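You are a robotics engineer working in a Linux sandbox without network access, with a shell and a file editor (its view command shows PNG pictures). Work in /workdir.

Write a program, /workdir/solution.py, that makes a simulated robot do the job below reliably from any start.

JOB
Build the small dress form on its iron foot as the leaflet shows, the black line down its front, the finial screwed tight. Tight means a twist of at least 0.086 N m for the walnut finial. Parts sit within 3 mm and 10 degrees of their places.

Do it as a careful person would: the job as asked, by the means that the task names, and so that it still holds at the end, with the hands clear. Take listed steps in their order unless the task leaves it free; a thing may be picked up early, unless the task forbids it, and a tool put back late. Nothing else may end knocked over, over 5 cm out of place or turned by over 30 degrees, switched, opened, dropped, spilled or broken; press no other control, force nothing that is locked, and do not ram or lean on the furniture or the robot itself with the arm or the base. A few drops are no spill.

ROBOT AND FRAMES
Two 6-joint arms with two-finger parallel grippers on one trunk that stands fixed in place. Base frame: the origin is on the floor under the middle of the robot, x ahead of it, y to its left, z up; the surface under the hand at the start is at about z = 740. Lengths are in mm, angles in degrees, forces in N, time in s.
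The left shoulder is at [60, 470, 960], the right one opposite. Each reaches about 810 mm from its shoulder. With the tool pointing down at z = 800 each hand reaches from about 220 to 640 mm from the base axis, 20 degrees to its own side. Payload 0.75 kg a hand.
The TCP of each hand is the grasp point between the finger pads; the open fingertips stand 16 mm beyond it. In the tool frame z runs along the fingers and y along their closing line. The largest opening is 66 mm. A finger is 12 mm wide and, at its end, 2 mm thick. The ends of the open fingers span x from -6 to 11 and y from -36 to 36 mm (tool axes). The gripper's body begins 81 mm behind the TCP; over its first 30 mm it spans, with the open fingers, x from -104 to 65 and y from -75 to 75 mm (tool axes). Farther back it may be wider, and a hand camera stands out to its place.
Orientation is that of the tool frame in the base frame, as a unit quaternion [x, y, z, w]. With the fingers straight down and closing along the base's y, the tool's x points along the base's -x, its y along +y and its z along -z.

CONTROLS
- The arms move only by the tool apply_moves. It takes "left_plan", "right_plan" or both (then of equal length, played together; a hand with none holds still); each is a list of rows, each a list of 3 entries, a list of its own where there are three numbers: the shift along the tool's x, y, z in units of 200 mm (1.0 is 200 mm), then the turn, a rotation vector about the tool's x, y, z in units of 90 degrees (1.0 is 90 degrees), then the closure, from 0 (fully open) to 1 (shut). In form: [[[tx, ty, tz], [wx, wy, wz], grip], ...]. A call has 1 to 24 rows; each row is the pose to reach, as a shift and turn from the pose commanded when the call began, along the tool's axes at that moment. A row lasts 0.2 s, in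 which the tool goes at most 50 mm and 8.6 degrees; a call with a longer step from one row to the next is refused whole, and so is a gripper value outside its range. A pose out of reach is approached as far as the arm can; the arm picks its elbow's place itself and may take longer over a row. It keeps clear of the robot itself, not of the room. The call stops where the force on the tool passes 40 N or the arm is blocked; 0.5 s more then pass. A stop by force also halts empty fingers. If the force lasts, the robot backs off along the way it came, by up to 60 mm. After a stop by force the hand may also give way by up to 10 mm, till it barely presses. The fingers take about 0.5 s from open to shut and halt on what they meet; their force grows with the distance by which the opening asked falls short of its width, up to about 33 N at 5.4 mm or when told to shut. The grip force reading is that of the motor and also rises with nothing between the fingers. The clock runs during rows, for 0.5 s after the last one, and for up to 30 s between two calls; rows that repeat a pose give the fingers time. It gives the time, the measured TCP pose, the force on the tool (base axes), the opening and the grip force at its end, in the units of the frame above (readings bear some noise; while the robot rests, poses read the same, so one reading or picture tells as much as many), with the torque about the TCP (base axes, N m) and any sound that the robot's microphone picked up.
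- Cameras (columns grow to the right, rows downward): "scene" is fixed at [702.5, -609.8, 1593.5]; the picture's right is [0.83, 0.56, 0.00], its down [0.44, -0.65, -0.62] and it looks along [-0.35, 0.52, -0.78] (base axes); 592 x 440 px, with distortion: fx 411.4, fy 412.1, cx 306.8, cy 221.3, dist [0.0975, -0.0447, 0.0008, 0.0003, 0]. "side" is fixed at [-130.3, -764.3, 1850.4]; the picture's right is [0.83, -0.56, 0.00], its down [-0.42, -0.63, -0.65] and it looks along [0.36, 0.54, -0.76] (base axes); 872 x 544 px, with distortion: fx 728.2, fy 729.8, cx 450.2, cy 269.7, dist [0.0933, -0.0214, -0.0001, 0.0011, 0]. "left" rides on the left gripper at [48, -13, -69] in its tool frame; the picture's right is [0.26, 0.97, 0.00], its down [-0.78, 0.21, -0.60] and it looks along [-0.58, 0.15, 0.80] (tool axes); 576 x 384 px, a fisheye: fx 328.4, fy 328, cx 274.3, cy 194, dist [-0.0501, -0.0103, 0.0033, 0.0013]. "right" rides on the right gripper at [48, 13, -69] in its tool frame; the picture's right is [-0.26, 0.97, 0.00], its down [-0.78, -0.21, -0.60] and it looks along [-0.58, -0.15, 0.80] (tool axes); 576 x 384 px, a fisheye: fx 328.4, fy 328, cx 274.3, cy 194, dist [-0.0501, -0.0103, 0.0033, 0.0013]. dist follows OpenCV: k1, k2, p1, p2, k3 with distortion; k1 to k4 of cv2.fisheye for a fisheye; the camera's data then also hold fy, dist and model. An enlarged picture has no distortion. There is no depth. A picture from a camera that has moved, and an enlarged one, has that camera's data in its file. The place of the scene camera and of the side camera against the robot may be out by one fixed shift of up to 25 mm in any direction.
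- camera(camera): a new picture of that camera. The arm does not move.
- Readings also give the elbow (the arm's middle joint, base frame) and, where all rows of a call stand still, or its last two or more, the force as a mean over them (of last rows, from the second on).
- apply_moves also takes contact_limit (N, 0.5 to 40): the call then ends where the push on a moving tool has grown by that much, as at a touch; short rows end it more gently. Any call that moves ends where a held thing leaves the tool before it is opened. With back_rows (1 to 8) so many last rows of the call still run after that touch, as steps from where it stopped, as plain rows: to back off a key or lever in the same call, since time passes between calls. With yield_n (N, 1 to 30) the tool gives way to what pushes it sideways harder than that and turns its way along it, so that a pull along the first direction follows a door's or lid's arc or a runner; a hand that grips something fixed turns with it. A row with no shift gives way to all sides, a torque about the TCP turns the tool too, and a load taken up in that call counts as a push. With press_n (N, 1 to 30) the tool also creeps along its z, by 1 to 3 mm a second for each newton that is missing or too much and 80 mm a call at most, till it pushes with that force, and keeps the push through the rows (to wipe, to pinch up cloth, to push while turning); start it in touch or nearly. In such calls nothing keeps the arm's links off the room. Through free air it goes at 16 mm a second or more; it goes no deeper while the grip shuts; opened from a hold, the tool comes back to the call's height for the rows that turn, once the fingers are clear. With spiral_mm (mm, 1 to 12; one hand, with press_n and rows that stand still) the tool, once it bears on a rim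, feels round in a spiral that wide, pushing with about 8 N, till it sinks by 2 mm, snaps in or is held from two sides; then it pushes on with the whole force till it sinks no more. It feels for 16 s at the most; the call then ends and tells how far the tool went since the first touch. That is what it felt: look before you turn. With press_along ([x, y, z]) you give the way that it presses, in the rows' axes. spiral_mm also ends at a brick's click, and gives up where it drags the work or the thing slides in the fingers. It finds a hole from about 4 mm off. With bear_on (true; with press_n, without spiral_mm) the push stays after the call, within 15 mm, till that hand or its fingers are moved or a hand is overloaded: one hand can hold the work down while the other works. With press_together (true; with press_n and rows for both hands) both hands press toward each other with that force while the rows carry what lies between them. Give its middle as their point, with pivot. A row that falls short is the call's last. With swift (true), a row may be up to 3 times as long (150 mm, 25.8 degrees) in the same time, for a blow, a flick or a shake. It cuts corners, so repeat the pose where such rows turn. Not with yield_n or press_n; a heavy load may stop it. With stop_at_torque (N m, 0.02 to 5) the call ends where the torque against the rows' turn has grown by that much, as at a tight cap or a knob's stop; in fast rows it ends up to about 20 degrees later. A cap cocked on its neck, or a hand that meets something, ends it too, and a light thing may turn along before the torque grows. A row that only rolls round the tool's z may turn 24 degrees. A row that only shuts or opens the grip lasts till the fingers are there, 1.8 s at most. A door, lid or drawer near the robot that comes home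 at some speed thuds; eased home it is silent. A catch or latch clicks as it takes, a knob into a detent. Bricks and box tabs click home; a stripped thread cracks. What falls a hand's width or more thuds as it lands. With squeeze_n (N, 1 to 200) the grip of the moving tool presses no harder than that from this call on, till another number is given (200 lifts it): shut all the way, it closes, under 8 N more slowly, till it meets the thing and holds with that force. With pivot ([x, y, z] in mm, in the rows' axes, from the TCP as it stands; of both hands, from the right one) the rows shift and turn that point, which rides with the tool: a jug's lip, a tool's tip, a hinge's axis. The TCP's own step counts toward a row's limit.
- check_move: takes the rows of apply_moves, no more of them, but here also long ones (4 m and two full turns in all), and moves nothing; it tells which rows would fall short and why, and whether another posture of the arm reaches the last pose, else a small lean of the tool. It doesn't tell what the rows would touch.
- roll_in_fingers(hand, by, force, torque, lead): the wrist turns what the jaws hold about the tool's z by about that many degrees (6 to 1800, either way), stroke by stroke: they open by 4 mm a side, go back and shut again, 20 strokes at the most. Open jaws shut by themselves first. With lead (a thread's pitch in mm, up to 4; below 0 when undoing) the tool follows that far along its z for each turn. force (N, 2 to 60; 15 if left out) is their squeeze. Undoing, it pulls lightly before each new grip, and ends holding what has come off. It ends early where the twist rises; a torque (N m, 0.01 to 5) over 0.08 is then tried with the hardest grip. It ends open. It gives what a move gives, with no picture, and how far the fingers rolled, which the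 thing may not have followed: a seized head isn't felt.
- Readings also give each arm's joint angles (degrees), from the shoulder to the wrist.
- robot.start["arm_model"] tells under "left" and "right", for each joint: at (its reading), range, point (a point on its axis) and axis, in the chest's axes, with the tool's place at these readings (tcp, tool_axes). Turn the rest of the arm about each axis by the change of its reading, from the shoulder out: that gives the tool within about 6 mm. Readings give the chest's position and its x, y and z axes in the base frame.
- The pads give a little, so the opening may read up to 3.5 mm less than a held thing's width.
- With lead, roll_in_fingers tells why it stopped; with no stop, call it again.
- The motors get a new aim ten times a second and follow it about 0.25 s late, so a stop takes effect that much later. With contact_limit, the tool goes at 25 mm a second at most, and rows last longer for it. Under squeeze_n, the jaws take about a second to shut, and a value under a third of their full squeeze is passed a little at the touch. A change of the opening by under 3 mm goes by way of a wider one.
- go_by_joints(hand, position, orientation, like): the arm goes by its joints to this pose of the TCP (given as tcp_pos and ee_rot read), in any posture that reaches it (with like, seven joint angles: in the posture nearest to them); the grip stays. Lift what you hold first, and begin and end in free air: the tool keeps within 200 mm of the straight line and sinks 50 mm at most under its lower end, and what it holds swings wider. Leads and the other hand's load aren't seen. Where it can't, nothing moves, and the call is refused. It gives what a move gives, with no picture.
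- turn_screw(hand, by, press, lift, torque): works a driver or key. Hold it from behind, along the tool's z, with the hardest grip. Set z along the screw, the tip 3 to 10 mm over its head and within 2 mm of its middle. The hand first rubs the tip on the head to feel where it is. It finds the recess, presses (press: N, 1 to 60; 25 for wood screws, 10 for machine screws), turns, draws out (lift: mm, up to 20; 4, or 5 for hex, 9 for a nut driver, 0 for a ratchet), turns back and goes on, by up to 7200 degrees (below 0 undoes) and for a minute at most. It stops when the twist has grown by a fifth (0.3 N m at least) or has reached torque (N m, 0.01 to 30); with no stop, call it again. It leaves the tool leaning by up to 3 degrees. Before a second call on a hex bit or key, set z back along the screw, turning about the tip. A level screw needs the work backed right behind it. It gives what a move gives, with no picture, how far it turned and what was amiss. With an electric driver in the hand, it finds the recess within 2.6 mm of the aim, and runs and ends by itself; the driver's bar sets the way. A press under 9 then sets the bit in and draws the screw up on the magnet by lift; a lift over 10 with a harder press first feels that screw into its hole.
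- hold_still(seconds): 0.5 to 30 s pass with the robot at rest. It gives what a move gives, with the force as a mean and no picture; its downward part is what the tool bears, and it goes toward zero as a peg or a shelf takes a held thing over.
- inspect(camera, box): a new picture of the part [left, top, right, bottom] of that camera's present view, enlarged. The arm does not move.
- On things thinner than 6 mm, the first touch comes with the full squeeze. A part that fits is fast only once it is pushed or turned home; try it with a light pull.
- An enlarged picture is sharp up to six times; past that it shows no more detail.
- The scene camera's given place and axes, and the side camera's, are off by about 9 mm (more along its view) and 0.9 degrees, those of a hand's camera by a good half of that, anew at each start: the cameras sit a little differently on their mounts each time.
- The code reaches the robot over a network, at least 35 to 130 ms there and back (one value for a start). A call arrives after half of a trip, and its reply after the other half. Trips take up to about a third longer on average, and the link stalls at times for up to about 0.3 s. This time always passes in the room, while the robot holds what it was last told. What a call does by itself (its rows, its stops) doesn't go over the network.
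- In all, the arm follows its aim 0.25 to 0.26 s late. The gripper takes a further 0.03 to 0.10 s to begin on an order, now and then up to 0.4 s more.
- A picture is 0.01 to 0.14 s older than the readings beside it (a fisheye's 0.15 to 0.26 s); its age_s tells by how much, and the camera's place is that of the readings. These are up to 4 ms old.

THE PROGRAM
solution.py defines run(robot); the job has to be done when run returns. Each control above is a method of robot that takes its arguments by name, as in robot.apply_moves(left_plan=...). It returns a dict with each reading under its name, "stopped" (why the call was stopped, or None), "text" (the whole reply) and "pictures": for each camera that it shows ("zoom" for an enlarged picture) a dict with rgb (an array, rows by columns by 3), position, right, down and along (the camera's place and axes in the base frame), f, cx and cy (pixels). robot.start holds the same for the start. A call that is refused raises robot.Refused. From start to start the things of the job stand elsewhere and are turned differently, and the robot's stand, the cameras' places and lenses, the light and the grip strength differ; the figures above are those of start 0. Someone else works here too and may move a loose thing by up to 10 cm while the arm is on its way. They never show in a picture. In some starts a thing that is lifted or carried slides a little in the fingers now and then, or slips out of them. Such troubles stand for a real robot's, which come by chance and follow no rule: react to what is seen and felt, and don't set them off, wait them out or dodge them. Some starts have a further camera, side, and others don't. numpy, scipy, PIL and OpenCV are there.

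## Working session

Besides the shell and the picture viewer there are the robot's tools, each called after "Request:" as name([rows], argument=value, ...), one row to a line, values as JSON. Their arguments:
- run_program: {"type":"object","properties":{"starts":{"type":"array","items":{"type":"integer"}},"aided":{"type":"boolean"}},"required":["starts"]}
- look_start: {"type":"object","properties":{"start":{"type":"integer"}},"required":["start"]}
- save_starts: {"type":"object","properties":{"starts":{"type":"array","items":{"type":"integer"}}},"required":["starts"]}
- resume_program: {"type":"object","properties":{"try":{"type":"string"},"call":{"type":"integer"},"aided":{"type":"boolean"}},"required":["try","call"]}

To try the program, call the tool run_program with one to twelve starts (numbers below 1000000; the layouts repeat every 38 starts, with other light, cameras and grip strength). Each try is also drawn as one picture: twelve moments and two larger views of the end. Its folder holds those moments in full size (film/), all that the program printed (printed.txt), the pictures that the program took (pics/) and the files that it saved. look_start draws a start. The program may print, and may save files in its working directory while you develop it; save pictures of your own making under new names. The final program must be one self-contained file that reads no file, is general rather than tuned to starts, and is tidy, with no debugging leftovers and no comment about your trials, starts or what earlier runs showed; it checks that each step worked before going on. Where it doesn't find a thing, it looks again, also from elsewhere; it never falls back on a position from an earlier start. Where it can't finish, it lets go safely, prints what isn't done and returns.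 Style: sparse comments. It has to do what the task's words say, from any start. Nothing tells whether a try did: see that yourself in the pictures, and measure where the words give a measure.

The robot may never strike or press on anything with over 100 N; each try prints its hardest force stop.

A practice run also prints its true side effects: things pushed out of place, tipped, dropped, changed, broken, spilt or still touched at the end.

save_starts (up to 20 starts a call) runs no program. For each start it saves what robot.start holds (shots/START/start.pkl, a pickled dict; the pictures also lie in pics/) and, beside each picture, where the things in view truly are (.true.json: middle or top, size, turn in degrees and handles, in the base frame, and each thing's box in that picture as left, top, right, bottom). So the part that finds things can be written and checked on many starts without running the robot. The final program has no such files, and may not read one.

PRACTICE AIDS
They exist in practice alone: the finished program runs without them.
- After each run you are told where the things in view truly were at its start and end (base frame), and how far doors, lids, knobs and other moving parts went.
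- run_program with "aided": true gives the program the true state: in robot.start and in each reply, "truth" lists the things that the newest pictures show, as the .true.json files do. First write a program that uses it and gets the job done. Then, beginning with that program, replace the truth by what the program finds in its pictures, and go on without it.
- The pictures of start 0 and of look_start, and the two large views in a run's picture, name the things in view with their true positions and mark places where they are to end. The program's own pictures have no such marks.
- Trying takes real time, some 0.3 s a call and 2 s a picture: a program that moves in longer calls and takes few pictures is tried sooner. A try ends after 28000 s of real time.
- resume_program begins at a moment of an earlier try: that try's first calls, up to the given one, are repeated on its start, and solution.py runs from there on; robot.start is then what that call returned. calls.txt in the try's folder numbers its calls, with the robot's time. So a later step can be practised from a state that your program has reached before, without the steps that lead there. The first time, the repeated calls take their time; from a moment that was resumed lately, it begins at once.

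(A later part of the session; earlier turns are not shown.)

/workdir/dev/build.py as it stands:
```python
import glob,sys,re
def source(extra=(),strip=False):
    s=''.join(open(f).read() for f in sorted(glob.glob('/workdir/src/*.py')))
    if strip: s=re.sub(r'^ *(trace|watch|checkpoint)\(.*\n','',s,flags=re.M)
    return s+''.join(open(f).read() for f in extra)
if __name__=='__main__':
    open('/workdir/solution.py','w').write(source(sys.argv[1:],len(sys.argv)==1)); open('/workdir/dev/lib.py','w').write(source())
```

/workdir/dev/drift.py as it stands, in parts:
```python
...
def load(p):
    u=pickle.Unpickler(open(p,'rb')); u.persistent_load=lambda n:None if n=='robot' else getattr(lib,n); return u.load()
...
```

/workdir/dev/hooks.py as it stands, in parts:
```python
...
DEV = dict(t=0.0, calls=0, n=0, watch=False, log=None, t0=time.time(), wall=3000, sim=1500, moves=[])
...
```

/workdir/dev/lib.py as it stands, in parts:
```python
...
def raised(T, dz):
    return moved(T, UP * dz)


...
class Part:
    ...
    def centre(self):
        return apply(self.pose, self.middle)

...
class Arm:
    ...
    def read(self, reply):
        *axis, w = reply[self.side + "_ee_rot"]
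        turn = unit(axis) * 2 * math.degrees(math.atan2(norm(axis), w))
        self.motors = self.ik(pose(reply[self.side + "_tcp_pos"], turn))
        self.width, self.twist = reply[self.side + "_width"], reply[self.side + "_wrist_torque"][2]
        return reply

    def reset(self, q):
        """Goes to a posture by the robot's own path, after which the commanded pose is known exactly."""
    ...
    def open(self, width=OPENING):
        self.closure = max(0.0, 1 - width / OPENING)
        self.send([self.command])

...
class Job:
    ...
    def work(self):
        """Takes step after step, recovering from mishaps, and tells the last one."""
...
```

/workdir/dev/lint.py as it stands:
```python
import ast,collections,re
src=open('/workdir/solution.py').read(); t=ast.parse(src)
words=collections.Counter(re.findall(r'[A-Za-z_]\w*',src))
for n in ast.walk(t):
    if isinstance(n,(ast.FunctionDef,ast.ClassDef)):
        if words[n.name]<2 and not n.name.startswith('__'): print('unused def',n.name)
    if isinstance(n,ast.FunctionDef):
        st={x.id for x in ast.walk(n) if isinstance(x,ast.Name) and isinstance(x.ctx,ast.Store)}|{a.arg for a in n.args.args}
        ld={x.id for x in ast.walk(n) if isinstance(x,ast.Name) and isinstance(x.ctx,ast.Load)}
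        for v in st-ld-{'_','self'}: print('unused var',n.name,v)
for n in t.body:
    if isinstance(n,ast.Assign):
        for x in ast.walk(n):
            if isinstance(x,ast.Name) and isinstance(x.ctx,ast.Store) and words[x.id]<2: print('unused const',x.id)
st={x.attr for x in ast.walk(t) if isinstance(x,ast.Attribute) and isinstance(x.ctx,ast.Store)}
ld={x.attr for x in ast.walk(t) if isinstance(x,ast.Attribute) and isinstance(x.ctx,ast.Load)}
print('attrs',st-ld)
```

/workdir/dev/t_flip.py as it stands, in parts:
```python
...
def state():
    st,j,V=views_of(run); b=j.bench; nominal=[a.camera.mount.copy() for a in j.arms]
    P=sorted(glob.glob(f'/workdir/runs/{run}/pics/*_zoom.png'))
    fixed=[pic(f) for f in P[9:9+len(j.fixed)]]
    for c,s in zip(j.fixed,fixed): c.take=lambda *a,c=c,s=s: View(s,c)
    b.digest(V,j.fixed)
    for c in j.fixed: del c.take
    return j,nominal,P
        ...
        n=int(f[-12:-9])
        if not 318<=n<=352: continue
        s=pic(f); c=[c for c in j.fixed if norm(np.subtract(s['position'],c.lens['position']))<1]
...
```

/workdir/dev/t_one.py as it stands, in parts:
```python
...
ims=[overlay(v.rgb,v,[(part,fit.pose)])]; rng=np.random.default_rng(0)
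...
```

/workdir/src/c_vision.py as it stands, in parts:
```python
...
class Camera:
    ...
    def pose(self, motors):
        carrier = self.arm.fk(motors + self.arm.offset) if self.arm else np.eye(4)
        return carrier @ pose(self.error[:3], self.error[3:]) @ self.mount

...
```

```bash
cd /workdir && grep go_by runs/036_start36/calls.txt; ls runs/036_start36/pics | grep png | tr '\n' ' ' | sed 's/_zoom.png//g' | cut -c1-900; head -5 runs/036_start36/calls.txt; wc -l runs/036_start36/calls.txt
```

```text
1 1.8 s go_by_joints
2 3.2 s go_by_joints
45 82.4 s go_by_joints
316 486.1 s go_by_joints
000_left.png 000_right.png 000_scene.png 000_side.png 003 006 010 012 015 019 023 025 028 030 032 035 042 050 059 062 073 076 080 084 093 102 110 115 122 126 133 142 151 155 163 165 173 177 185 188 196 205 216 220 228 231 240 244 252 255 262 270 280 284 292 295 301 309 316 321 329 332 338 347 359 360 361 362 363 364 365 366 367 368 369 370 371 373 374 375 377 379 381 384 386 387 388 389 391 393 395 398 399 400 401 402 403 404 405 406 407 408 409 410 412 413 414 416 418 420 424 426 427 428 429 430 432 434 437 438 439 440 441 442 443 444 445 446 447 448 449 451 452 453 455 458 460 463 465 466 467 468 469 471 473 476 477 478 479 480 481 482 483 484 485 486 487 488 490 491 493 495 497 499 502 504 505 506 507 508 510 512 516 517 518 519 520 521 522 523 524 525 526 527 528 530 531 532 534 536 538 541 543 544 545 546 547 549 551 555 556 557 558 559 560 561 562 563 564 565 566 567 569 570 571 57
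1 1.8 s go_by_joints
2 3.2 s go_by_joints
3 3.2 s inspect
4 7.7 s apply_moves
5 7.7 s inspect
772 runs/036_start36/calls.txt
```

```bash
cd /workdir && sed -i 's/318<=n<=352/359<=n<=391/' dev/t_flip.py && python3 dev/t_flip.py 2>&1 | tail -32 | sed 's/np.float64//g; s/array//g' | cut -c1-220
```

```text
off [-7.49 -4.71] 740.2395112881768 [642.51 -15.62 748.55]
[0, 84, 88, 154, 158, 180]
359 right True 2.0s [((0.89), 157, ([505., -27., 771.])), ((0.89), 157, ([505., -27., 771.]))]
360 scene True 1.4s [((0.88), 156, ([507., -26., 770.]))]
361 side True 1.8s [((0.94), 156, ([502., -15., 777.])), ((0.94), 156, ([502., -15., 777.]))]
362 scene True 1.2s [((0.89), 156, ([507., -26., 770.]))]
363 side True 1.5s [((0.95), 156, ([502., -15., 777.])), ((0.94), 156, ([502., -15., 777.]))]
364 scene True 1.1s [((0.91), 156, ([508., -27., 771.]))]
365 side True 1.6s [((0.97), 156, ([502., -15., 778.])), ((0.97), 156, ([502., -15., 777.]))]
366 scene False 1.6s []
367 side False 1.9s []
368 scene False 1.5s []
369 side False 2.1s []
370 scene True 1.5s [((0.88), 156, ([507., -26., 770.]))]
371 side True 1.5s [((0.94), 156, ([503., -15., 776.])), ((0.94), 156, ([502., -15., 777.]))]
373 right False 2.0s []
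374 scene True 1.2s [((0.9), 156, ([508., -27., 771.]))]
375 side True 1.6s [((0.97), 156, ([502., -15., 778.])), ((0.97), 156, ([502., -15., 778.]))]
377 right True 1.6s [((0.96), 157, ([507., -27., 772.]))]
379 right False 1.6s []
381 right False 2.0s []
384 left False 1.9s []
386 left True 1.6s [((0.88), 157, ([505., -25., 772.]))]
387 scene False 1.5s []
388 side False 1.7s []
389 scene True 1.3s [((0.89), 156, ([508., -27., 772.]))]
391 side False 1.8s []
```

View /tmp/m.png

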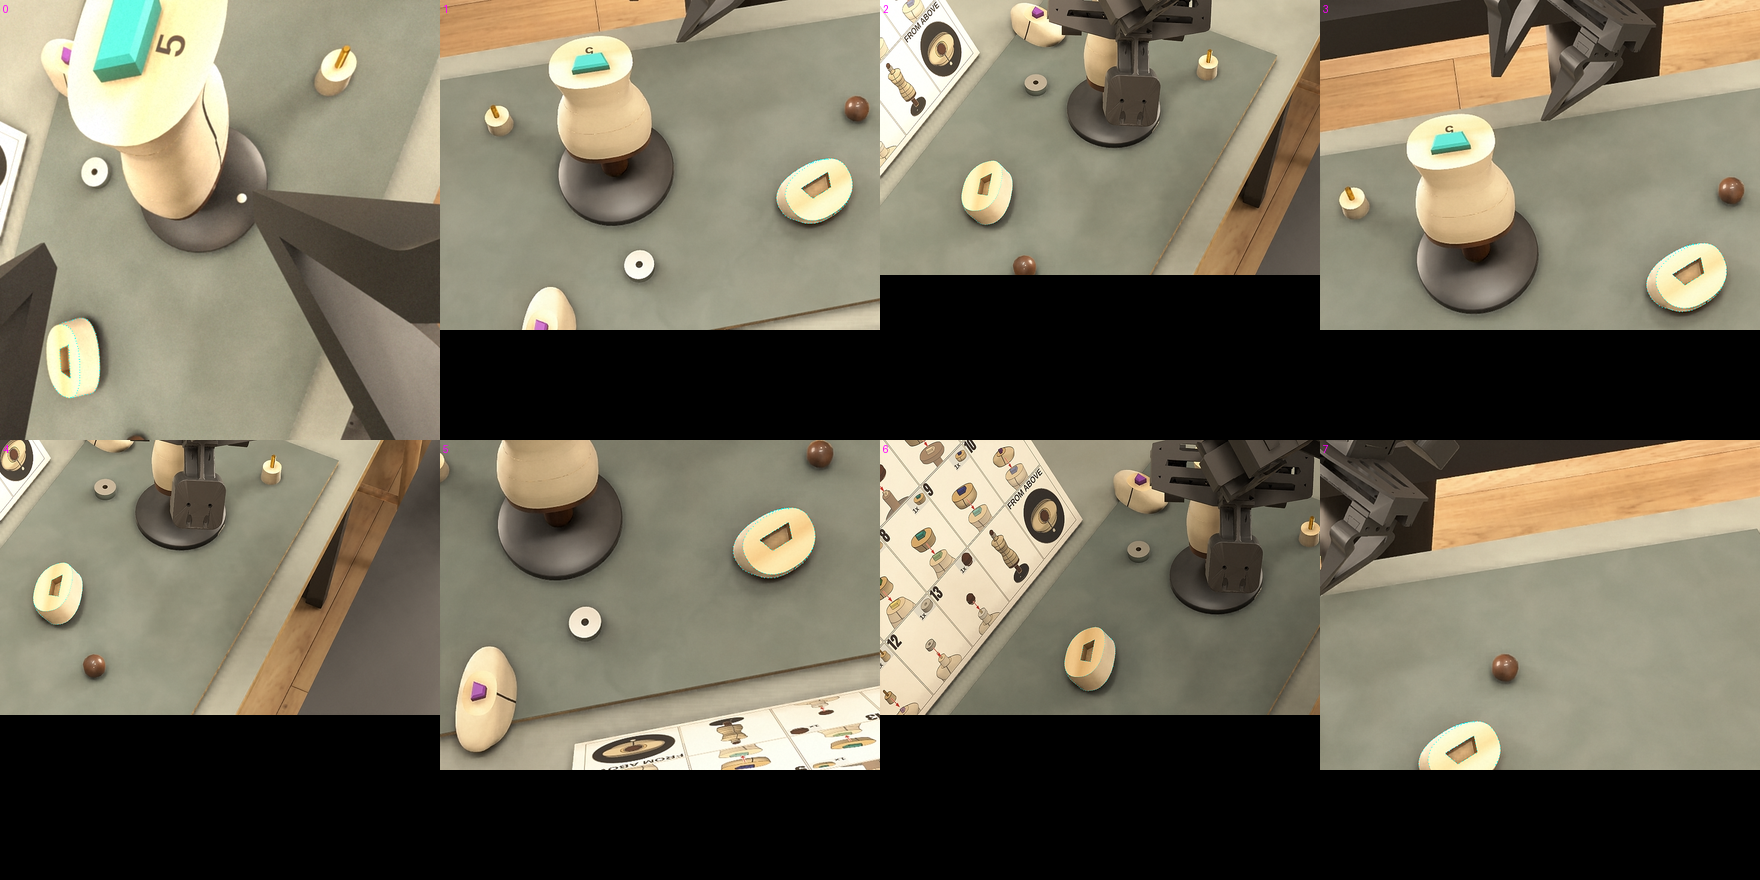

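```bash
cd /workdir && cat > dev/t_flip2.py <<'EOF'
from t_flip import *
j,nominal,P=state(); b=j.bench; off=b.kit[10].centre[:2]-[359,-331]
T=pose((439+off[0],-215+off[1],b.table+9),(0,0,-92))
for p in b.kit[:8]: p.pose=T; T=raised(T,p.height)
b.kit[9].pose=pose((598+off[0],-299+off[1],b.table+9),(0,0,167)); b.kit[11].pose=pose((548+off[0],-205+off[1],b.table+9)); b.kit[8].pose=None
pickle.dump(dict(arms=[(a.offset,a.camera.mount,a.camera.error) for a in j.arms],fixed=[c.mount for c in j.fixed],poses=[p.pose for p in b.kit+[b.board,b.leaflet]],table=b.table),open('/workdir/dev/flip36.pkl','wb'))
EOF
cd dev && python3 t_flip2.py && cd .. && cat > dev/x11.py <<'EOF'


def _main(robot):
    now = robot.start
    robot.start = pickle.load(open("/workdir/shots/36/start.pkl", "rb"))
    job = Job(robot); b = job.bench
    d = pickle.load(open("/workdir/dev/flip36.pkl", "rb"))
    for a, (o, m, e) in zip(job.arms, d["arms"]):
        a.offset, a.camera.mount, a.camera.error = o, m, e
        a.read(now); a.reset(a.joints)
    for c, m in zip(job.fixed, d["fixed"]): c.mount = m
    for p, T in zip(b.kit + [b.board, b.leaflet], d["poses"]): p.pose = T
    b.table = d["table"]; job.built = 8
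    job.plan.builder, job.plan.site, job.plan.dock = job.arms[1], b.kit[0].pose, np.array([394., -44, 749])
    job.axis = b.kit[0].pose[:3, 3]; b.kit[8].last_seen = np.array([430., -200, 740])
    job.arms[1].closure = 1.0
    print(job.work(), job.tight)


DEV["main"] = _main
EOF
python3 dev/build.py dev/hooks.py dev/x11.py
```

```text
(no output)
```

Request:
resume_program(try="036_start36", call=316)

```text
start 36: the program ran to its end; ended at 953 s after 303 calls; force stops 0; side effects: none; picture: runs/037_start36/film.png
truly, at the start (base frame, mm): black iron foot middle [518.0, -17.0, 763.0], turned -91.0 degrees; walnut column middle [611.0, 161.0, 781.0], turned -1.0 degrees; walnut hem plate middle [452.0, 198.0, 760.0], turned 116.0 degrees; linen hem section middle [400.0, -419.0, 763.0], turned -153.0 degrees; linen hip section middle [330.0, 388.0, 764.0], turned -60.0 degrees; linen belly section middle [517.0, -398.0, 765.0], turned 91.0 degrees; linen waist section middle [329.0, 88.0, 765.0], turned -6.0 degrees; linen rib section middle [324.0, -259.0, 765.0], turned 178.0 degrees; linen bust section middle [349.0, 214.0, 765.0], turned -11.0 degrees; linen shoulder section middle [399.0, -163.0, 765.0], turned -157.0 degrees; linen neck middle [359.0, -331.0, 769.0], turned 134.0 degrees; silver neck ring middle [607.0, -128.0, 754.0], turned -134.0 degrees; walnut finial middle [422.0, 49.0, 761.0], turned 1.0 degrees; dress form work board middle [458.0, -16.0, 744.0], turned -91.0 degrees
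truly, at the end (base frame, mm): black iron foot middle [439.0, -215.0, 763.0], turned -92.0 degrees; walnut column middle [439.0, -214.0, 801.0], turned -92.0 degrees; walnut hem plate middle [441.0, -215.0, 835.0], turned -91.0 degrees; linen hem section middle [441.0, -215.0, 853.0], turned -92.0 degrees; linen hip section middle [441.0, -214.0, 877.0], turned -91.0 degrees; linen belly section middle [440.0, -214.0, 901.0], turned -90.0 degrees; linen waist section middle [438.0, -214.0, 925.0], turned -90.0 degrees; linen rib section middle [435.0, -214.0, 949.0], turned -90.0 degrees; linen bust section middle [433.0, -214.0, 973.0], turned -90.0 degrees; linen shoulder section middle [436.0, -213.0, 997.0], turned -91.0 degrees; linen neck middle [438.0, -214.0, 1024.0], turned -91.0 degrees; silver neck ring middle [438.0, -214.0, 1029.0], turned -123.0 degrees; walnut finial middle [438.0, -214.0, 1047.0], turned -22.0 degrees
too many steps True
```

```bash
cd /workdir && python3 dev/build.py && cp solution.py dev/final_d.py && grep -v "lower\|twist \|afloat" runs/037_start36/log.txt | head -48 | cut -c1-170; tail -1 runs/037_start36/log.txt; awk 'length>120' solution.py; python3 dev/lint.py
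```

```text
 491.7 c4 scan 1 right
 491.7 c4 scan 2 right
 491.7 c5 scan 3 scene
 491.7 c5 scan 4 scene bust q0.88 t156 [512. -25. 782.];
 501.0 c7 look 5 right bust q0.94 s0.96 [-3.6 -0.2 -1.4] [-0.3 -0.6 -0.4]
 501.0 c7 examine None
 501.0 c7 hunted [('bust', (array([508.7, -25.2, 781.3]), 157))]
 505.7 c9 look 6 right rib q0.88 s1.00 [ 2.2  0.1 -0.6] [-0.1  0.6 -0.4]
 513.3 c12 look 7 right rib q0.93 s1.00 [ 3.6 -0.5 -0.8] [ 0.1 -0.1 -0.4]
 513.3 c12 centred [-0.6  0.3  0. ]
 513.3 c12 == TAKE bust left grip(z7 y-180 l-127 o66) [508.7 -25.2 781.3]
 520.7 c15 look 8 left bust q0.91 s1.00 [2.3 1.6 1.8] [ 0.1 -0.4 -0.1]
 525.8 c19 closed w 54.5 [-0.2 -0.3 -0.4] [-0.1 -0.1 -0.1]
 526.7 c20 put [394.4 -41.1 783.7] 77.0
 533.9 c23 look 9 left bust q0.95 s0.98 [ 0.2  0.2 -0.5] [-0.1  0.2 -0.4]
 547.4 c31 scan 10 right
 547.4 c31 scan 11 right bust q0.82 t73 [345. -36. 780.]; bust q0.82 t73 [345. -36. 780.];
 552.9 c33 look 12 right bust q0.91 s1.00 [-0.5 -0.1 -0.6] [ 0.4  1.5 -0.2]
 552.9 c33 examine None
 552.9 c33 hunted [('bust', (array([344.3, -36. , 778.2]), 73))]
 552.9 c33 == TAKE bust right grip(z12 y47 l0 o48) [344.3 -36.  778.2]
 555.5 c35 look 13 right bust q0.94 s1.00 [ 0.8  0.5 -0.2] [ 0.3  0.7 -0.5]
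 560.0 c39 closed w 22.9 [ 0.2 -0.9  0.4] [-0.1  0.1  0. ]
 560.9 c40 put [394.4 -41.1 768. ] 40.0
 564.6 c42 look 14 right bust q0.91 s0.61 [ 0.1 -0.2 -0.3] [1.3 0.5 0.6]
 574.8 c49 scan 15 right bust q0.78 t0 [387. -34. 750.];
 574.8 c49 hunted [('bust', (array([387.5, -34.1, 749.4]), 0))]
 574.8 c49 == TAKE bust right grip(z12 y0 l0 o66) [387.5 -34.1 749.4]
 578.8 c51 look 16 right bust q0.88 s1.00 [-0.6 -0.2 -0.7] [ 0.1  0.3 -0.1]
 584.7 c56 closed w 54.5 [0.7 1.6 2. ] [ 0.1 -0.  -0. ]
 595.5 c61 look 17 right bust q0.82 s0.95 [-0.  -0.5  1.4] [ 0.3 -0.5 -0.1]
 599.9 c65 look 18 right bust q0.82 s0.95 [0. 0. 0.] [ 0. -0.  0.]
 599.9 c65 engaged? [0.3 0.7 4.2] [0.1 0.8 0. ]
 606.3 c72 look 19 right bust q0.80 s1.00 [0.7 0.8 0.3] [ 0.2 -0.1 -0.1]
 606.3 c72 SEATED bust [0.7 0.8 0.3] [ 0.2 -0.1 -0.1]
 606.3 c72 == TAKE shoulder right grip(z31 y-180 l0 o23) [ 590.5 -303.7  749.2]
 611.3 c74 look 20 right shoulder q0.90 s1.00 [-0.7 -5.7 -1.7] [ 0.2  0.3 -1.3]
 616.7 c79 closed w 9.7 [ 0.8 -0.7 -0.6] [-0.  -0.2 -0.2]
 626.0 c84 look 21 right shoulder q0.69 s0.51 [ 0.1 -0.7 -0.2] [-0.9  0.4 -0.1]
 630.6 c88 look 22 right shoulder q0.69 s0.51 [-0.  -0.1 -0. ] [-0.3  0.1 -0.2]
 630.6 c88 engaged? [0.4 0.3 2.7] [-1.6  1.5 -0.3]
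 637.4 c95 look 23 right shoulder q0.86 s0.88 [ 0.4 -0.2 -0.4] [-0.1  0.3  0.1]
 637.4 c95 SEATED shoulder [ 0.4 -0.2 -0.4] [-0.1  0.3  0.1]
 637.4 c95 == TAKE neck right grip(z12 y-93 l0 o51) [ 351.5 -335.7  749.2]
 646.6 c98 look 24 right neck q0.94 s1.00 [ 0.5  0.5 -0.5] [ 0.1 -0.1  0.4]
 650.3 c101 closed w 24.7 [-1.  -0.7 -1.1] [-0.1  0.2  0.1]
 669.6 c107 look 25 left underside q0.99 s1.00 [0.5 1.7 1.8] [  0.8   0.6 132. ]
 669.6 c107 socket None
 952.9 c303 END cpu 17 wall 732
unused var edges_from eye
attrs set()
```

Request:
run_program(starts=[63,64,66,67,68,69,70,71])

```text
start 63: the program ran to its end; ended at 797 s after 524 calls; force stops 0; side effects: none; picture: runs/038_start63/film.png
truly, at the start (base frame, mm): black iron foot middle [472.0, 40.0, 763.0], turned -90.0 degrees; walnut column middle [488.0, 185.0, 781.0], turned -59.0 degrees; walnut hem plate middle [564.0, 271.0, 760.0], turned 133.0 degrees; linen hem section middle [336.0, -266.0, 765.0], turned 83.0 degrees; linen hip section middle [414.0, 230.0, 765.0], turned -90.0 degrees; linen belly section middle [487.0, -313.0, 765.0], turned -107.0 degrees; linen waist section middle [343.0, 423.0, 765.0], turned -35.0 degrees; linen rib section middle [286.0, -109.0, 765.0], turned -44.0 degrees; linen bust section middle [317.0, 170.0, 765.0], turned -51.0 degrees; linen shoulder section middle [405.0, -131.0, 765.0], turned -59.0 degrees; linen neck middle [494.0, -112.0, 769.0], turned 2.0 degrees; silver neck ring middle [292.0, 46.0, 754.0], turned -124.0 degrees; walnut finial middle [369.0, 75.0, 761.0], turned 89.0 degrees; dress form work board middle [412.0, 40.0, 744.0], turned -90.0 degrees
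truly, at the end (base frame, mm): black iron foot middle [440.0, 238.0, 763.0], turned -89.0 degrees; walnut column middle [440.0, 238.0, 801.0], turned -89.0 degrees; walnut hem plate middle [442.0, 238.0, 835.0], turned -88.0 degrees; linen hem section middle [442.0, 238.0, 853.0], turned -89.0 degrees; linen hip section middle [442.0, 239.0, 877.0], turned -89.0 degrees; linen belly section middle [441.0, 239.0, 901.0], turned -88.0 degrees; linen waist section middle [440.0, 239.0, 925.0], turned -89.0 degrees; linen rib section middle [437.0, 239.0, 949.0], turned -87.0 degrees; linen bust section middle [436.0, 239.0, 973.0], turned -87.0 degrees; linen shoulder section middle [439.0, 239.0, 997.0], turned -89.0 degrees; linen neck middle [441.0, 239.0, 1024.0], turned -88.0 degrees; silver neck ring middle [441.0, 239.0, 1029.0], turned -101.0 degrees; walnut finial middle [441.0, 239.0, 1047.0], turned 90.0 degrees
Setback: the bust has shifted in the fingers.
The dress form is built and its finial is tight.

start 64: the program ran to its end; ended at 989 s after 644 calls; force stops 0; side effects: none; picture: runs/038_start64/film.png
truly, at the start (base frame, mm): black iron foot middle [570.0, 100.0, 763.0], turned -179.0 degrees; walnut column middle [426.0, 377.0, 781.0], turned -135.0 degrees; walnut hem plate middle [561.0, 353.0, 760.0], turned 9.0 degrees; linen hem section middle [325.0, -233.0, 765.0], turned 127.0 degrees; linen hip section middle [366.0, 488.0, 765.0], turned 5.0 degrees; linen belly section middle [536.0, -231.0, 765.0], turned -17.0 degrees; linen waist section middle [342.0, 154.0, 765.0], turned 158.0 degrees; linen rib section middle [585.0, -29.0, 765.0], turned 139.0 degrees; linen bust section middle [323.0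, 7.0, 765.0], turned -150.0 degrees; linen shoulder section middle [476.0, -28.0, 765.0], turned 70.0 degrees; linen neck middle [368.0, -109.0, 769.0], turned 71.0 degrees; silver neck ring middle [457.0, -192.0, 754.0], turned 49.0 degrees; walnut finial middle [423.0, 161.0, 761.0], turned -4.0 degrees; dress form work board middle [459.0, 100.0, 744.0], turned -90.0 degrees
truly, at the end (base frame, mm): black iron foot middle [441.0, 237.0, 763.0], turned -180.0 degrees; walnut column middle [441.0, 237.0, 801.0], turned -180.0 degrees; walnut hem plate middle [441.0, 235.0, 835.0], turned -178.0 degrees; linen hem section middle [441.0, 235.0, 853.0], turned 180.0 degrees; linen hip section middle [441.0, 234.0, 877.0], turned 179.0 degrees; linen belly section middle [441.0, 235.0, 901.0], turned 180.0 degrees; linen waist section middle [442.0, 237.0, 925.0], turned -180.0 degrees; linen rib section middle [442.0, 240.0, 949.0], turned -179.0 degrees; linen bust section middle [442.0, 241.0, 973.0], turned -180.0 degrees; linen shoulder section middle [441.0, 239.0, 997.0], turned -180.0 degrees; linen neck middle [442.0, 237.0, 1024.0], turned 180.0 degrees; silver neck ring middle [442.0, 236.0, 1029.0], turned 84.0 degrees; walnut finial middle [442.0, 237.0, 1047.0], turned -25.0 degrees
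Setback: the column does not go on.
Setback: the column does not go on.
The dress form is built and its finial is tight.

start 66: the program ran to its end; ended at 857 s after 569 calls; force stops 0; side effects: none; picture: runs/038_start66/film.png
truly, at the start (base frame, mm): black iron foot middle [522.0, -10.0, 763.0], turned -90.0 degrees; walnut column middle [590.0, 240.0, 781.0], turned 144.0 degrees; walnut hem plate middle [512.0, 379.0, 760.0], turned 40.0 degrees; linen hem section middle [552.0, -346.0, 765.0], turned -169.0 degrees; linen hip section middle [408.0, 313.0, 765.0], turned 90.0 degrees; linen belly section middle [347.0, -105.0, 765.0], turned 149.0 degrees; linen waist section middle [546.0, 127.0, 765.0], turned -86.0 degrees; linen rib section middle [419.0, -190.0, 765.0], turned -176.0 degrees; linen bust section middle [390.0, 209.0, 765.0], turned 99.0 degrees; linen shoulder section middle [550.0, -147.0, 765.0], turned 54.0 degrees; linen neck middle [533.0, -264.0, 769.0], turned -50.0 degrees; silver neck ring middle [321.0, 95.0, 754.0], turned 157.0 degrees; walnut finial middle [313.0, 25.0, 761.0], turned -66.0 degrees; dress form work board middle [462.0, -10.0, 744.0], turned -90.0 degrees
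truly, at the end (base frame, mm): black iron foot middle [404.0, 188.0, 763.0], turned -89.0 degrees; walnut column middle [405.0, 188.0, 801.0], turned -88.0 degrees; walnut hem plate middle [406.0, 188.0, 835.0], turned -87.0 degrees; linen hem section middle [407.0, 188.0, 853.0], turned -89.0 degrees; linen hip section middle [407.0, 188.0, 877.0], turned -90.0 degrees; linen belly section middle [406.0, 188.0, 901.0], turned -88.0 degrees; linen waist section middle [404.0, 188.0, 925.0], turned -90.0 degrees; linen rib section middle [401.0, 189.0, 949.0], turned -90.0 degrees; linen bust section middle [401.0, 189.0, 973.0], turned -88.0 degrees; linen shoulder section middle [404.0, 189.0, 997.0], turned -89.0 degrees; linen neck middle [405.0, 189.0, 1024.0], turned -89.0 degrees; silver neck ring middle [405.0, 189.0, 1029.0], turned 132.0 degrees; walnut finial middle [405.0, 189.0, 1047.0], turned -64.0 degrees
Setback: a move stopped in row 14 (left hand): the held thing left the tool; the commanded pose is now the measured one.
Setback: the shoulder lies differently.
The dress form is built and its finial is tight.

start 67: the program ran to its end; ended at 842 s after 518 calls; force stops 0; side effects: none; picture: runs/038_start67/film.png
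truly, at the start (base frame, mm): black iron foot middle [560.0, -133.0, 763.0], turned -4.0 degrees; walnut column middle [341.0, 302.0, 754.0], turned -3.0 degrees; walnut hem plate middle [566.0, 204.0, 760.0], turned -92.0 degrees; linen hem section middle [464.0, -526.0, 764.0], turned 51.0 degrees; linen hip section middle [466.0, 102.0, 765.0], turned -47.0 degrees; linen belly section middle [588.0, -348.0, 765.0], turned 48.0 degrees; linen waist section middle [409.0, 253.0, 765.0], turned -63.0 degrees; linen rib section middle [310.0, -242.0, 765.0], turned 64.0 degrees; linen bust section middle [338.0, 94.0, 765.0], turned -110.0 degrees; linen shoulder section middle [433.0, -292.0, 765.0], turned 156.0 degrees; linen neck middle [341.0, -317.0, 769.0], turned 171.0 degrees; silver neck ring middle [346.0, -390.0, 754.0], turned -6.0 degrees; walnut finial middle [362.0, -76.0, 761.0], turned -26.0 degrees; dress form work board middle [455.0, -129.0, 744.0], turned -93.0 degrees
truly, at the end (base frame, mm): black iron foot middle [454.0, -247.0, 763.0], turned -3.0 degrees; walnut column middle [454.0, -248.0, 801.0], turned -3.0 degrees; walnut hem plate middle [454.0, -246.0, 835.0], turned -3.0 degrees; linen hem section middle [454.0, -245.0, 853.0], turned -5.0 degrees; linen hip section middle [454.0, -245.0, 877.0], turned -4.0 degrees; linen belly section middle [454.0, -246.0, 901.0], turned -2.0 degrees; linen waist section middle [454.0, -248.0, 925.0], turned -3.0 degrees; linen rib section middle [454.0, -251.0, 949.0], turned -2.0 degrees; linen bust section middle [455.0, -252.0, 973.0], turned -1.0 degrees; linen shoulder section middle [455.0, -249.0, 997.0], turned -2.0 degrees; linen neck middle [455.0, -248.0, 1024.0], turned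 -1.0 degrees; silver neck ring middle [455.0, -248.0, 1029.0], turned 2.0 degrees; walnut finial middle [455.0, -248.0, 1047.0], turned -67.0 degrees
The dress form is built and its finial is tight.

start 68: the program ran to its end; ended at 909 s after 595 calls; force stops 0; side effects: none; picture: runs/038_start68/film.png
truly, at the start (base frame, mm): black iron foot middle [528.0, -50.0, 763.0], turned -50.0 degrees; walnut column middle [536.0, 62.0, 781.0], turned -93.0 degrees; walnut hem plate middle [400.0, 39.0, 760.0], turned -98.0 degrees; linen hem section middle [342.0, -439.0, 762.0], turned 14.0 degrees; linen hip section middle [429.0, 351.0, 765.0], turned -26.0 degrees; linen belly section middle [543.0, -322.0, 765.0], turned -94.0 degrees; linen waist section middle [549.0, 325.0, 765.0], turned -160.0 degrees; linen rib section middle [355.0, -94.0, 765.0], turned -167.0 degrees; linen bust section middle [562.0, 156.0, 765.0], turned -157.0 degrees; linen shoulder section middle [478.0, -179.0, 765.0], turned 7.0 degrees; linen neck middle [317.0, -322.0, 769.0], turned -43.0 degrees; silver neck ring middle [414.0, 154.0, 754.0], turned 148.0 degrees; walnut finial middle [341.0, 22.0, 761.0], turned -91.0 degrees; dress form work board middle [455.0, -30.0, 744.0], turned -91.0 degrees
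truly, at the end (base frame, mm): black iron foot middle [435.0, -229.0, 763.0], turned -50.0 degrees; walnut column middle [435.0, -229.0, 801.0], turned -51.0 degrees; walnut hem plate middle [436.0, -228.0, 835.0], turned -51.0 degrees; linen hem section middle [437.0, -227.0, 853.0], turned -52.0 degrees; linen hip section middle [437.0, -227.0, 877.0], turned -52.0 degrees; linen belly section middle [436.0, -228.0, 901.0], turned -50.0 degrees; linen waist section middle [435.0, -229.0, 925.0], turned -50.0 degrees; linen rib section middle [433.0, -231.0, 949.0], turned -49.0 degrees; linen bust section middle [432.0, -232.0, 973.0], turned -48.0 degrees; linen shoulder section middle [435.0, -230.0, 997.0], turned -49.0 degrees; linen neck middle [436.0, -229.0, 1024.0], turned -48.0 degrees; silver neck ring middle [435.0, -229.0, 1029.0], turned 116.0 degrees; walnut finial middle [436.0, -229.0, 1047.0], turned -133.0 degrees
Setback: the column has shifted in the fingers.
Setback: the waist is not where it was.
Setback: the waist is not to be seen.
The dress form is built and its finial is tight.

start 69: the program ran to its end; ended at 863 s after 534 calls; force stops 0; side effects: none; picture: runs/038_start69/film.png
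truly, at the start (base frame, mm): black iron foot middle [559.0, -135.0, 763.0], turned 134.0 degrees; walnut column middle [671.0, 88.0, 766.0], turned 66.0 degrees; walnut hem plate middle [342.0, 44.0, 760.0], turned 146.0 degrees; linen hem section middle [450.0, -498.0, 765.0], turned -174.0 degrees; linen hip section middle [536.0, 156.0, 765.0], turned 95.0 degrees; linen belly section middle [605.0, -318.0, 765.0], turned 21.0 degrees; linen waist section middle [356.0, 203.0, 765.0], turned 158.0 degrees; linen rib section middle [370.0, -349.0, 765.0], turned -89.0 degrees; linen bust section middle [459.0, 28.0, 765.0], turned -48.0 degrees; linen shoulder section middle [552.0, -483.0, 765.0], turned -70.0 degrees; linen neck middle [508.0, -616.0, 760.0], turned 112.0 degrees; silver neck ring middle [516.0, -264.0, 754.0], turned 169.0 degrees; walnut finial middle [324.0, -95.0, 761.0], turned -25.0 degrees; dress form work board middle [468.0, -157.0, 744.0], turned -89.0 degrees
truly, at the end (base frame, mm): black iron foot middle [455.0, -250.0, 763.0], turned 134.0 degrees; walnut column middle [455.0, -250.0, 801.0], turned 134.0 degrees; walnut hem plate middle [593.0, -407.0, 768.0], turned 58.0 degrees; linen hem section middle [450.0, -498.0, 765.0], turned -174.0 degrees; linen hip section middle [536.0, 156.0, 765.0], turned 95.0 degrees; linen belly section middle [605.0, -318.0, 765.0], turned 21.0 degrees; linen waist section middle [356.0, 203.0, 765.0], turned 158.0 degrees; linen rib section middle [370.0, -349.0, 765.0], turned -89.0 degrees; linen bust section middle [459.0, 28.0, 765.0], turned -48.0 degrees; linen shoulder section middle [552.0, -483.0, 765.0], turned -70.0 degrees; linen neck middle [508.0, -616.0, 760.0], turned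 112.0 degrees; silver neck ring middle [576.0, -397.0, 754.0], turned 169.0 degrees; walnut finial middle [324.0, -95.0, 761.0], turned -25.0 degrees
Setback: no arm can bring the column within reach.
Setback: the column is not to be seen.
Setback: the column has shifted in the fingers.
Setback: the column has shifted in the fingers.
Setback: the plate has shifted in the fingers.
Setback: a move stopped in row 8 (right hand): the held thing left the tool; the commanded pose is now the measured one.
Setback: the plate lies differently.
Setback: the fingers missed the plate.
Setback: the plate is not to be seen.
Setback: the plate lies differently.
Setback: the fingers missed the plate.
Setback: the plate is not to be seen.
Setback: the plate is not to be seen.
Setback: the plate is not to be seen.
Setback: the plate lies differently.
Setback: the plate is not where it was.
Setback: the fingers missed the plate.
Not done: the plate is not on, the hem is not on, the hip is not on, the belly is not on, the waist is not on, the rib is not on, the bust is not on, the shoulder is not on, the neck is not on, the ring is not on, the finial is not on (the fingers missed the plate).

start 70: the program ran to its end; ended at 815 s after 535 calls; force stops 0; side effects: none; picture: runs/038_start70/film.png
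truly, at the start (base frame, mm): black iron foot middle [472.0, -60.0, 763.0], turned -90.0 degrees; walnut column middle [312.0, 36.0, 781.0], turned 118.0 degrees; walnut hem plate middle [560.0, 141.0, 760.0], turned 109.0 degrees; linen hem section middle [515.0, -372.0, 765.0], turned -22.0 degrees; linen hip section middle [451.0, 105.0, 765.0], turned 174.0 degrees; linen belly section middle [431.0, -181.0, 765.0], turned 86.0 degrees; linen waist section middle [355.0, 344.0, 763.0], turned -47.0 degrees; linen rib section middle [344.0, -101.0, 765.0], turned -135.0 degrees; linen bust section middle [288.0, 233.0, 765.0], turned 29.0 degrees; linen shoulder section middle [336.0, -280.0, 765.0], turned 168.0 degrees; linen neck middle [290.0, -209.0, 769.0], turned 34.0 degrees; silver neck ring middle [267.0, -128.0, 754.0], turned -40.0 degrees; walnut finial middle [257.0, 0.0, 761.0], turned -142.0 degrees; dress form work board middle [412.0, -60.0, 744.0], turned -90.0 degrees
truly, at the end (base frame, mm): black iron foot middle [420.0, -216.0, 763.0], turned -90.0 degrees; walnut column middle [419.0, -215.0, 801.0], turned -90.0 degrees; walnut hem plate middle [421.0, -216.0, 835.0], turned -93.0 degrees; linen hem section middle [421.0, -215.0, 853.0], turned -93.0 degrees; linen hip section middle [421.0, -216.0, 877.0], turned -91.0 degrees; linen belly section middle [420.0, -216.0, 901.0], turned -89.0 degrees; linen waist section middle [418.0, -216.0, 925.0], turned -89.0 degrees; linen rib section middle [415.0, -216.0, 949.0], turned -87.0 degrees; linen bust section middle [415.0, -216.0, 973.0], turned -87.0 degrees; linen shoulder section middle [418.0, -216.0, 997.0], turned -88.0 degrees; linen neck middle [420.0, -216.0, 1024.0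], turned -88.0 degrees; silver neck ring middle [419.0, -217.0, 1029.0], turned -70.0 degrees; walnut finial middle [420.0, -216.0, 1047.0], turned 168.0 degrees
Setback: the hem is not where it was.
The dress form is built and its finial is tight.

start 71: the program ran to its end; ended at 732 s after 492 calls; force stops 0; side effects: none; picture: runs/038_start71/film.png
truly, at the start (base frame, mm): black iron foot middle [522.0, -60.0, 763.0], turned -90.0 degrees; walnut column middle [581.0, 95.0, 781.0], turned -122.0 degrees; walnut hem plate middle [558.0, 248.0, 760.0], turned -71.0 degrees; linen hem section middle [316.0, -362.0, 765.0], turned 89.0 degrees; linen hip section middle [492.0, 141.0, 765.0], turned 24.0 degrees; linen belly section middle [614.0, -276.0, 765.0], turned -116.0 degrees; linen waist section middle [338.0, 73.0, 765.0], turned -138.0 degrees; linen rib section middle [456.0, -430.0, 765.0], turned -53.0 degrees; linen bust section middle [321.0, -182.0, 765.0], turned 114.0 degrees; linen shoulder section middle [466.0, -195.0, 765.0], turned -96.0 degrees; linen neck middle [448.0, -276.0, 769.0], turned -76.0 degrees; silver neck ring middle [562.0, -368.0, 754.0], turned -93.0 degrees; walnut finial middle [421.0, 4.0, 761.0], turned 148.0 degrees; dress form work board middle [462.0, -60.0, 744.0], turned -90.0 degrees
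truly, at the end (base frame, mm): black iron foot middle [448.0, -238.0, 763.0], turned -90.0 degrees; walnut column middle [448.0, -238.0, 801.0], turned -91.0 degrees; walnut hem plate middle [450.0, -239.0, 835.0], turned -90.0 degrees; linen hem section middle [450.0, -239.0, 853.0], turned -92.0 degrees; linen hip section middle [450.0, -239.0, 877.0], turned -94.0 degrees; linen belly section middle [449.0, -239.0, 901.0], turned -92.0 degrees; linen waist section middle [447.0, -239.0, 925.0], turned -91.0 degrees; linen rib section middle [445.0, -239.0, 949.0], turned -89.0 degrees; linen bust section middle [443.0, -239.0, 973.0], turned -89.0 degrees; linen shoulder section middle [447.0, -239.0, 997.0], turned -91.0 degrees; linen neck middle [448.0, -238.0, 1024.0], turned -90.0 degrees; silver neck ring middle [448.0, -239.0, 1029.0], turned -79.0 degrees; walnut finial middle [448.0, -238.0, 1047.0], turned 58.0 degrees
The dress form is built and its finial is tight.
```

```bash
cd /workdir && cmp solution.py dev/final_d.py; ls runs/038_start69/pics | grep png | tr '\n' ' ' | sed 's/_zoom.png//g' | cut -c1-1200; grep go_by runs/038_start69/calls.txt
```

```text
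000_left.png 000_right.png 000_scene.png 000_side.png 003 006 010 012 014 018 021 023 026 028 030 031 032 033 034 035 036 038 039 040 041 042 043 044 045 046 047 050 052 055 057 060 062 066 069 073 080 089 099 102 106 108 110 111 112 114 115 116 117 119 120 122 123 124 125 126 127 128 131 132 133 135 139 140 141 145 148 152 154 157 158 159 160 161 162 163 165 166 167 168 170 171 172 173 174 178 181 185 194 203 205 207 214 218 222 224 227 235 244 251 258 260 269 272 280 282 293 294 295 296 297 298 299 301 302 303 304 306 307 308 310 311 312 314 317 319 321 322 323 324 329 332 335 338 342 351 352 353 354 355 356 357 360 361 362 363 364 366 369 370 371 373 374 375 378 379 380 382 383 384 386 388 391 392 393 394 395 396 398 400 402 405 408 412 415 422 423 424 425 426 427 428 430 431 432 433 435 437 440 441 442 444 445 446 448 449 450 452 453 454 457 459 462 463 464 465 466 467 468 470 471 472 473 474 476 480 481 482 484 485 486 488 489 490 492 493 494 496 498 501 503 504 505 506 507 508 510 511 512 513 514 516 519 520 521 523 524 525 528 529 530 532 533 534 536 538 541 542 543 544 545 546 547 549 551 555 558 561 564 566 567 568 569 571 574 577 
1 2.7 s go_by_joints
2 4.1 s go_by_joints
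188 298.8 s go_by_joints
254 401.4 s go_by_joints
308 487.7 s go_by_joints
375 604.3 s go_by_joints
533 859.9 s go_by_joints
```

View /workdir/runs/038_start69/film.png

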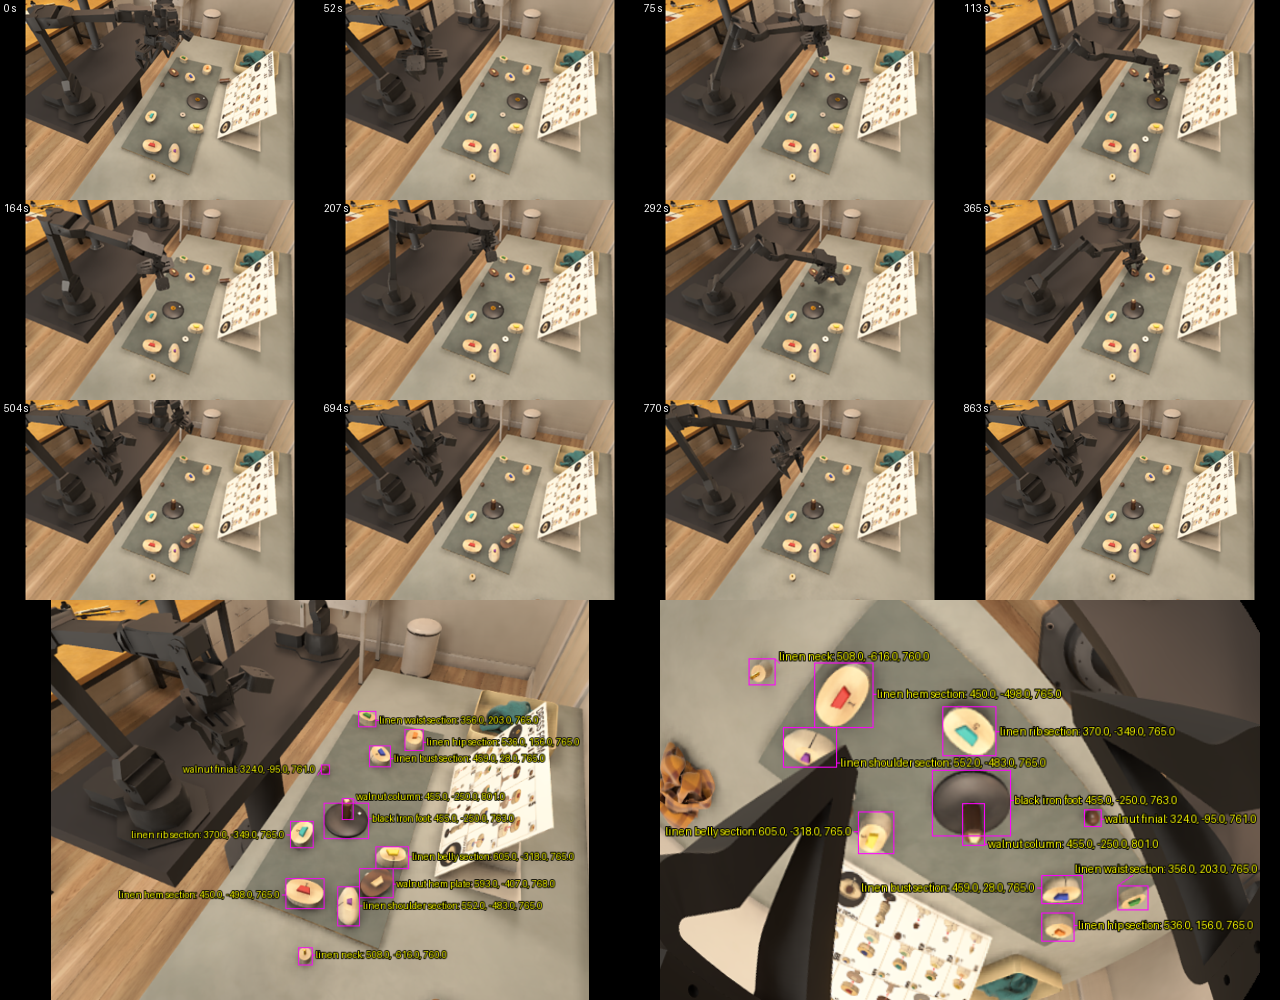

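```bash
cd /workdir && python3 - <<'EOF'
import cv2,numpy as np
ids=[251,258,260,269,272,280,282,293,322,324,329,332,335,338,342,405,408,412,415,574,577]
w=240; ims=[]
for n in ids:
    im=cv2.imread('/workdir/runs/038_start69/pics/%03d_zoom.png'%n); s=w/max(im.shape[:2]); im=cv2.resize(im,None,fx=s,fy=s,interpolation=cv2.INTER_AREA); c=np.zeros((w,w,3),np.uint8); c[:im.shape[0],:im.shape[1]]=im[:w,:w]
    cv2.putText(c,str(n),(2,14),0,.5,(255,0,255),2); ims.append(c)
cv2.imwrite('/tmp/m.png',np.vstack([np.hstack(ims[k:k+7]) for k in range(0,21,7)]))
EOF
ls runs/038_start69/pics | grep png | tail -14 | tr '\n' ' '; cat dev/t_one.py
```

```text
547_zoom.png 549_zoom.png 551_zoom.png 555_zoom.png 558_zoom.png 561_zoom.png 564_zoom.png 566_zoom.png 567_zoom.png 568_zoom.png 569_zoom.png 571_zoom.png 574_zoom.png 577_zoom.png import sys; sys.path.insert(0,'/workdir/dev')
from t_survey import *
lib.trace=lambda *a:0
run,n,k,name=sys.argv[1],int(sys.argv[2]),int(sys.argv[3]),sys.argv[4]
st,j,V=views_of(run); b=j.bench; nominal=[a.camera.mount.copy() for a in j.arms]
b.find_leaflet=lambda c:None
b.digest(V,[]); a=j.arms[k]
for p in b.kit: p.pose=None
part=next(p for p in b.kit if p.name==name)
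s=pic(f'/workdir/runs/{run}/pics/{n:03d}_zoom.png'); a.motors=a.ik(campose(s)@inv(nominal[k])); a.width=66; v=View(s,a.camera,True); v.rgb=s['rgb']
ray=v.ray(v.size/2); c=v.eye+ray*(b.table+9+part.middle[2]-v.eye[2])/ray[2]
fit=b.spot(v,part,[placed(spin(y),part.middle,c) for y in range(0,360,10)],25,needed=0)
print('centre',c,'fit q%.2f'%fit.quality,apply(fit.pose,part.middle),yaw_of(fit.pose),tilt_of(fit.pose))
pickle.dump((v.rgb,v.f,v.centre,v.pose,v.blockers,c,fit.pose),open('/tmp/one.pkl','wb'))
ims=[overlay(v.rgb,v,[(part,fit.pose)])]; rng=np.random.default_rng(0)
for i in range(24):
    d=rng.normal(0,4,3)*[1,1,.3]; T=placed(spin(yaw_of(fit.pose)+rng.normal(0,3)),part.middle,c+d)
    f=b.spot(v,part,[T@spin(y) for y in (0,12,-12,180)],14,needed=0); print(gap(T,fit.pose)[0].round(0),'%.2f'%f.quality,end=' | ')
    if f.quality<.6 and len(ims)<4: ims.append(overlay(v.rgb,v,[(part,f.pose)]))
mont(ims,'/tmp/m.png',4,440,440)
```

View /tmp/m.png

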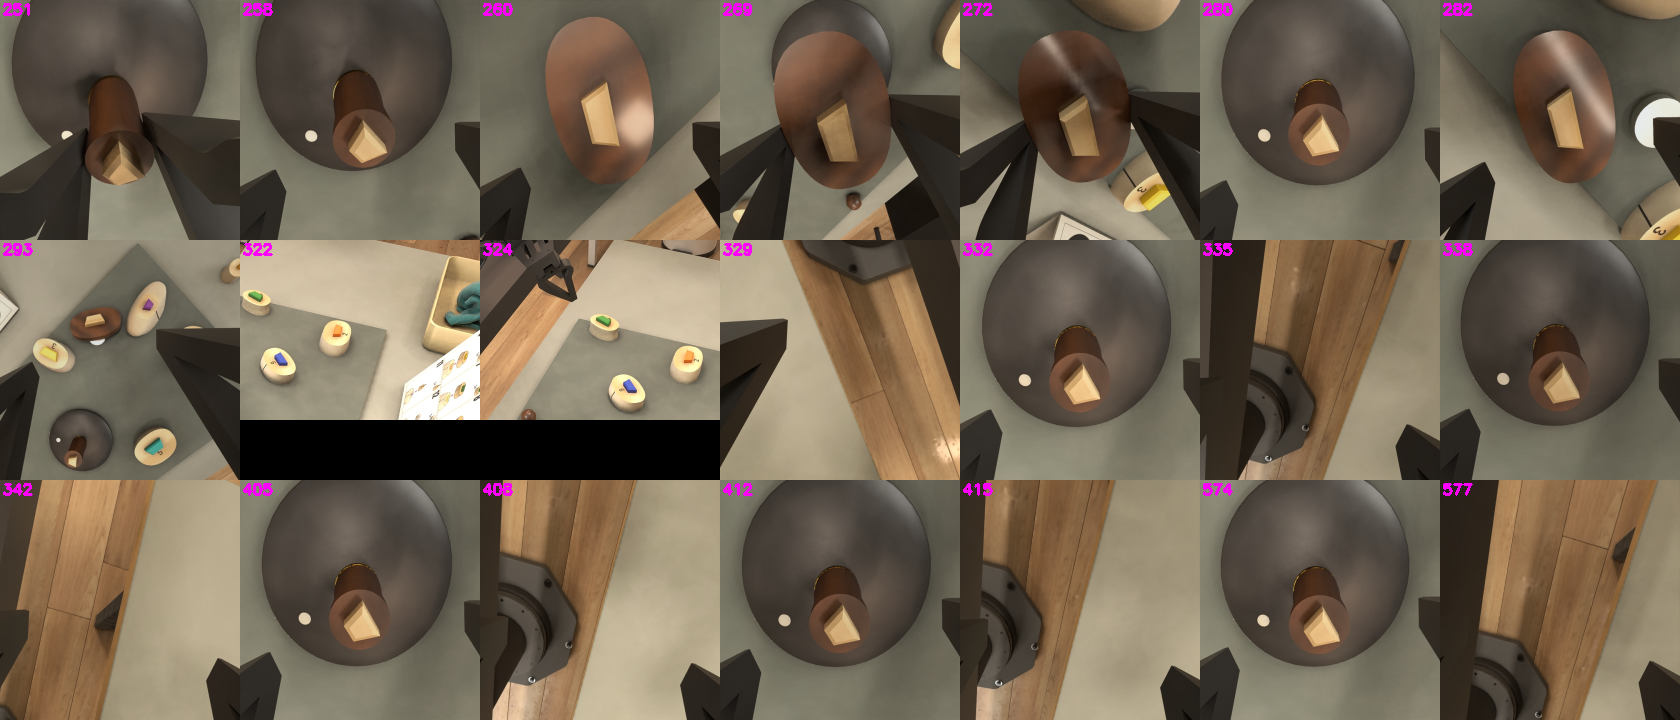

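Request:
save_starts(starts=[69])

```text
shots/69: start.pkl, pics/000_scene.true.json, pics/000_right.true.json, pics/000_left.true.json, pics/000_side.true.json
```

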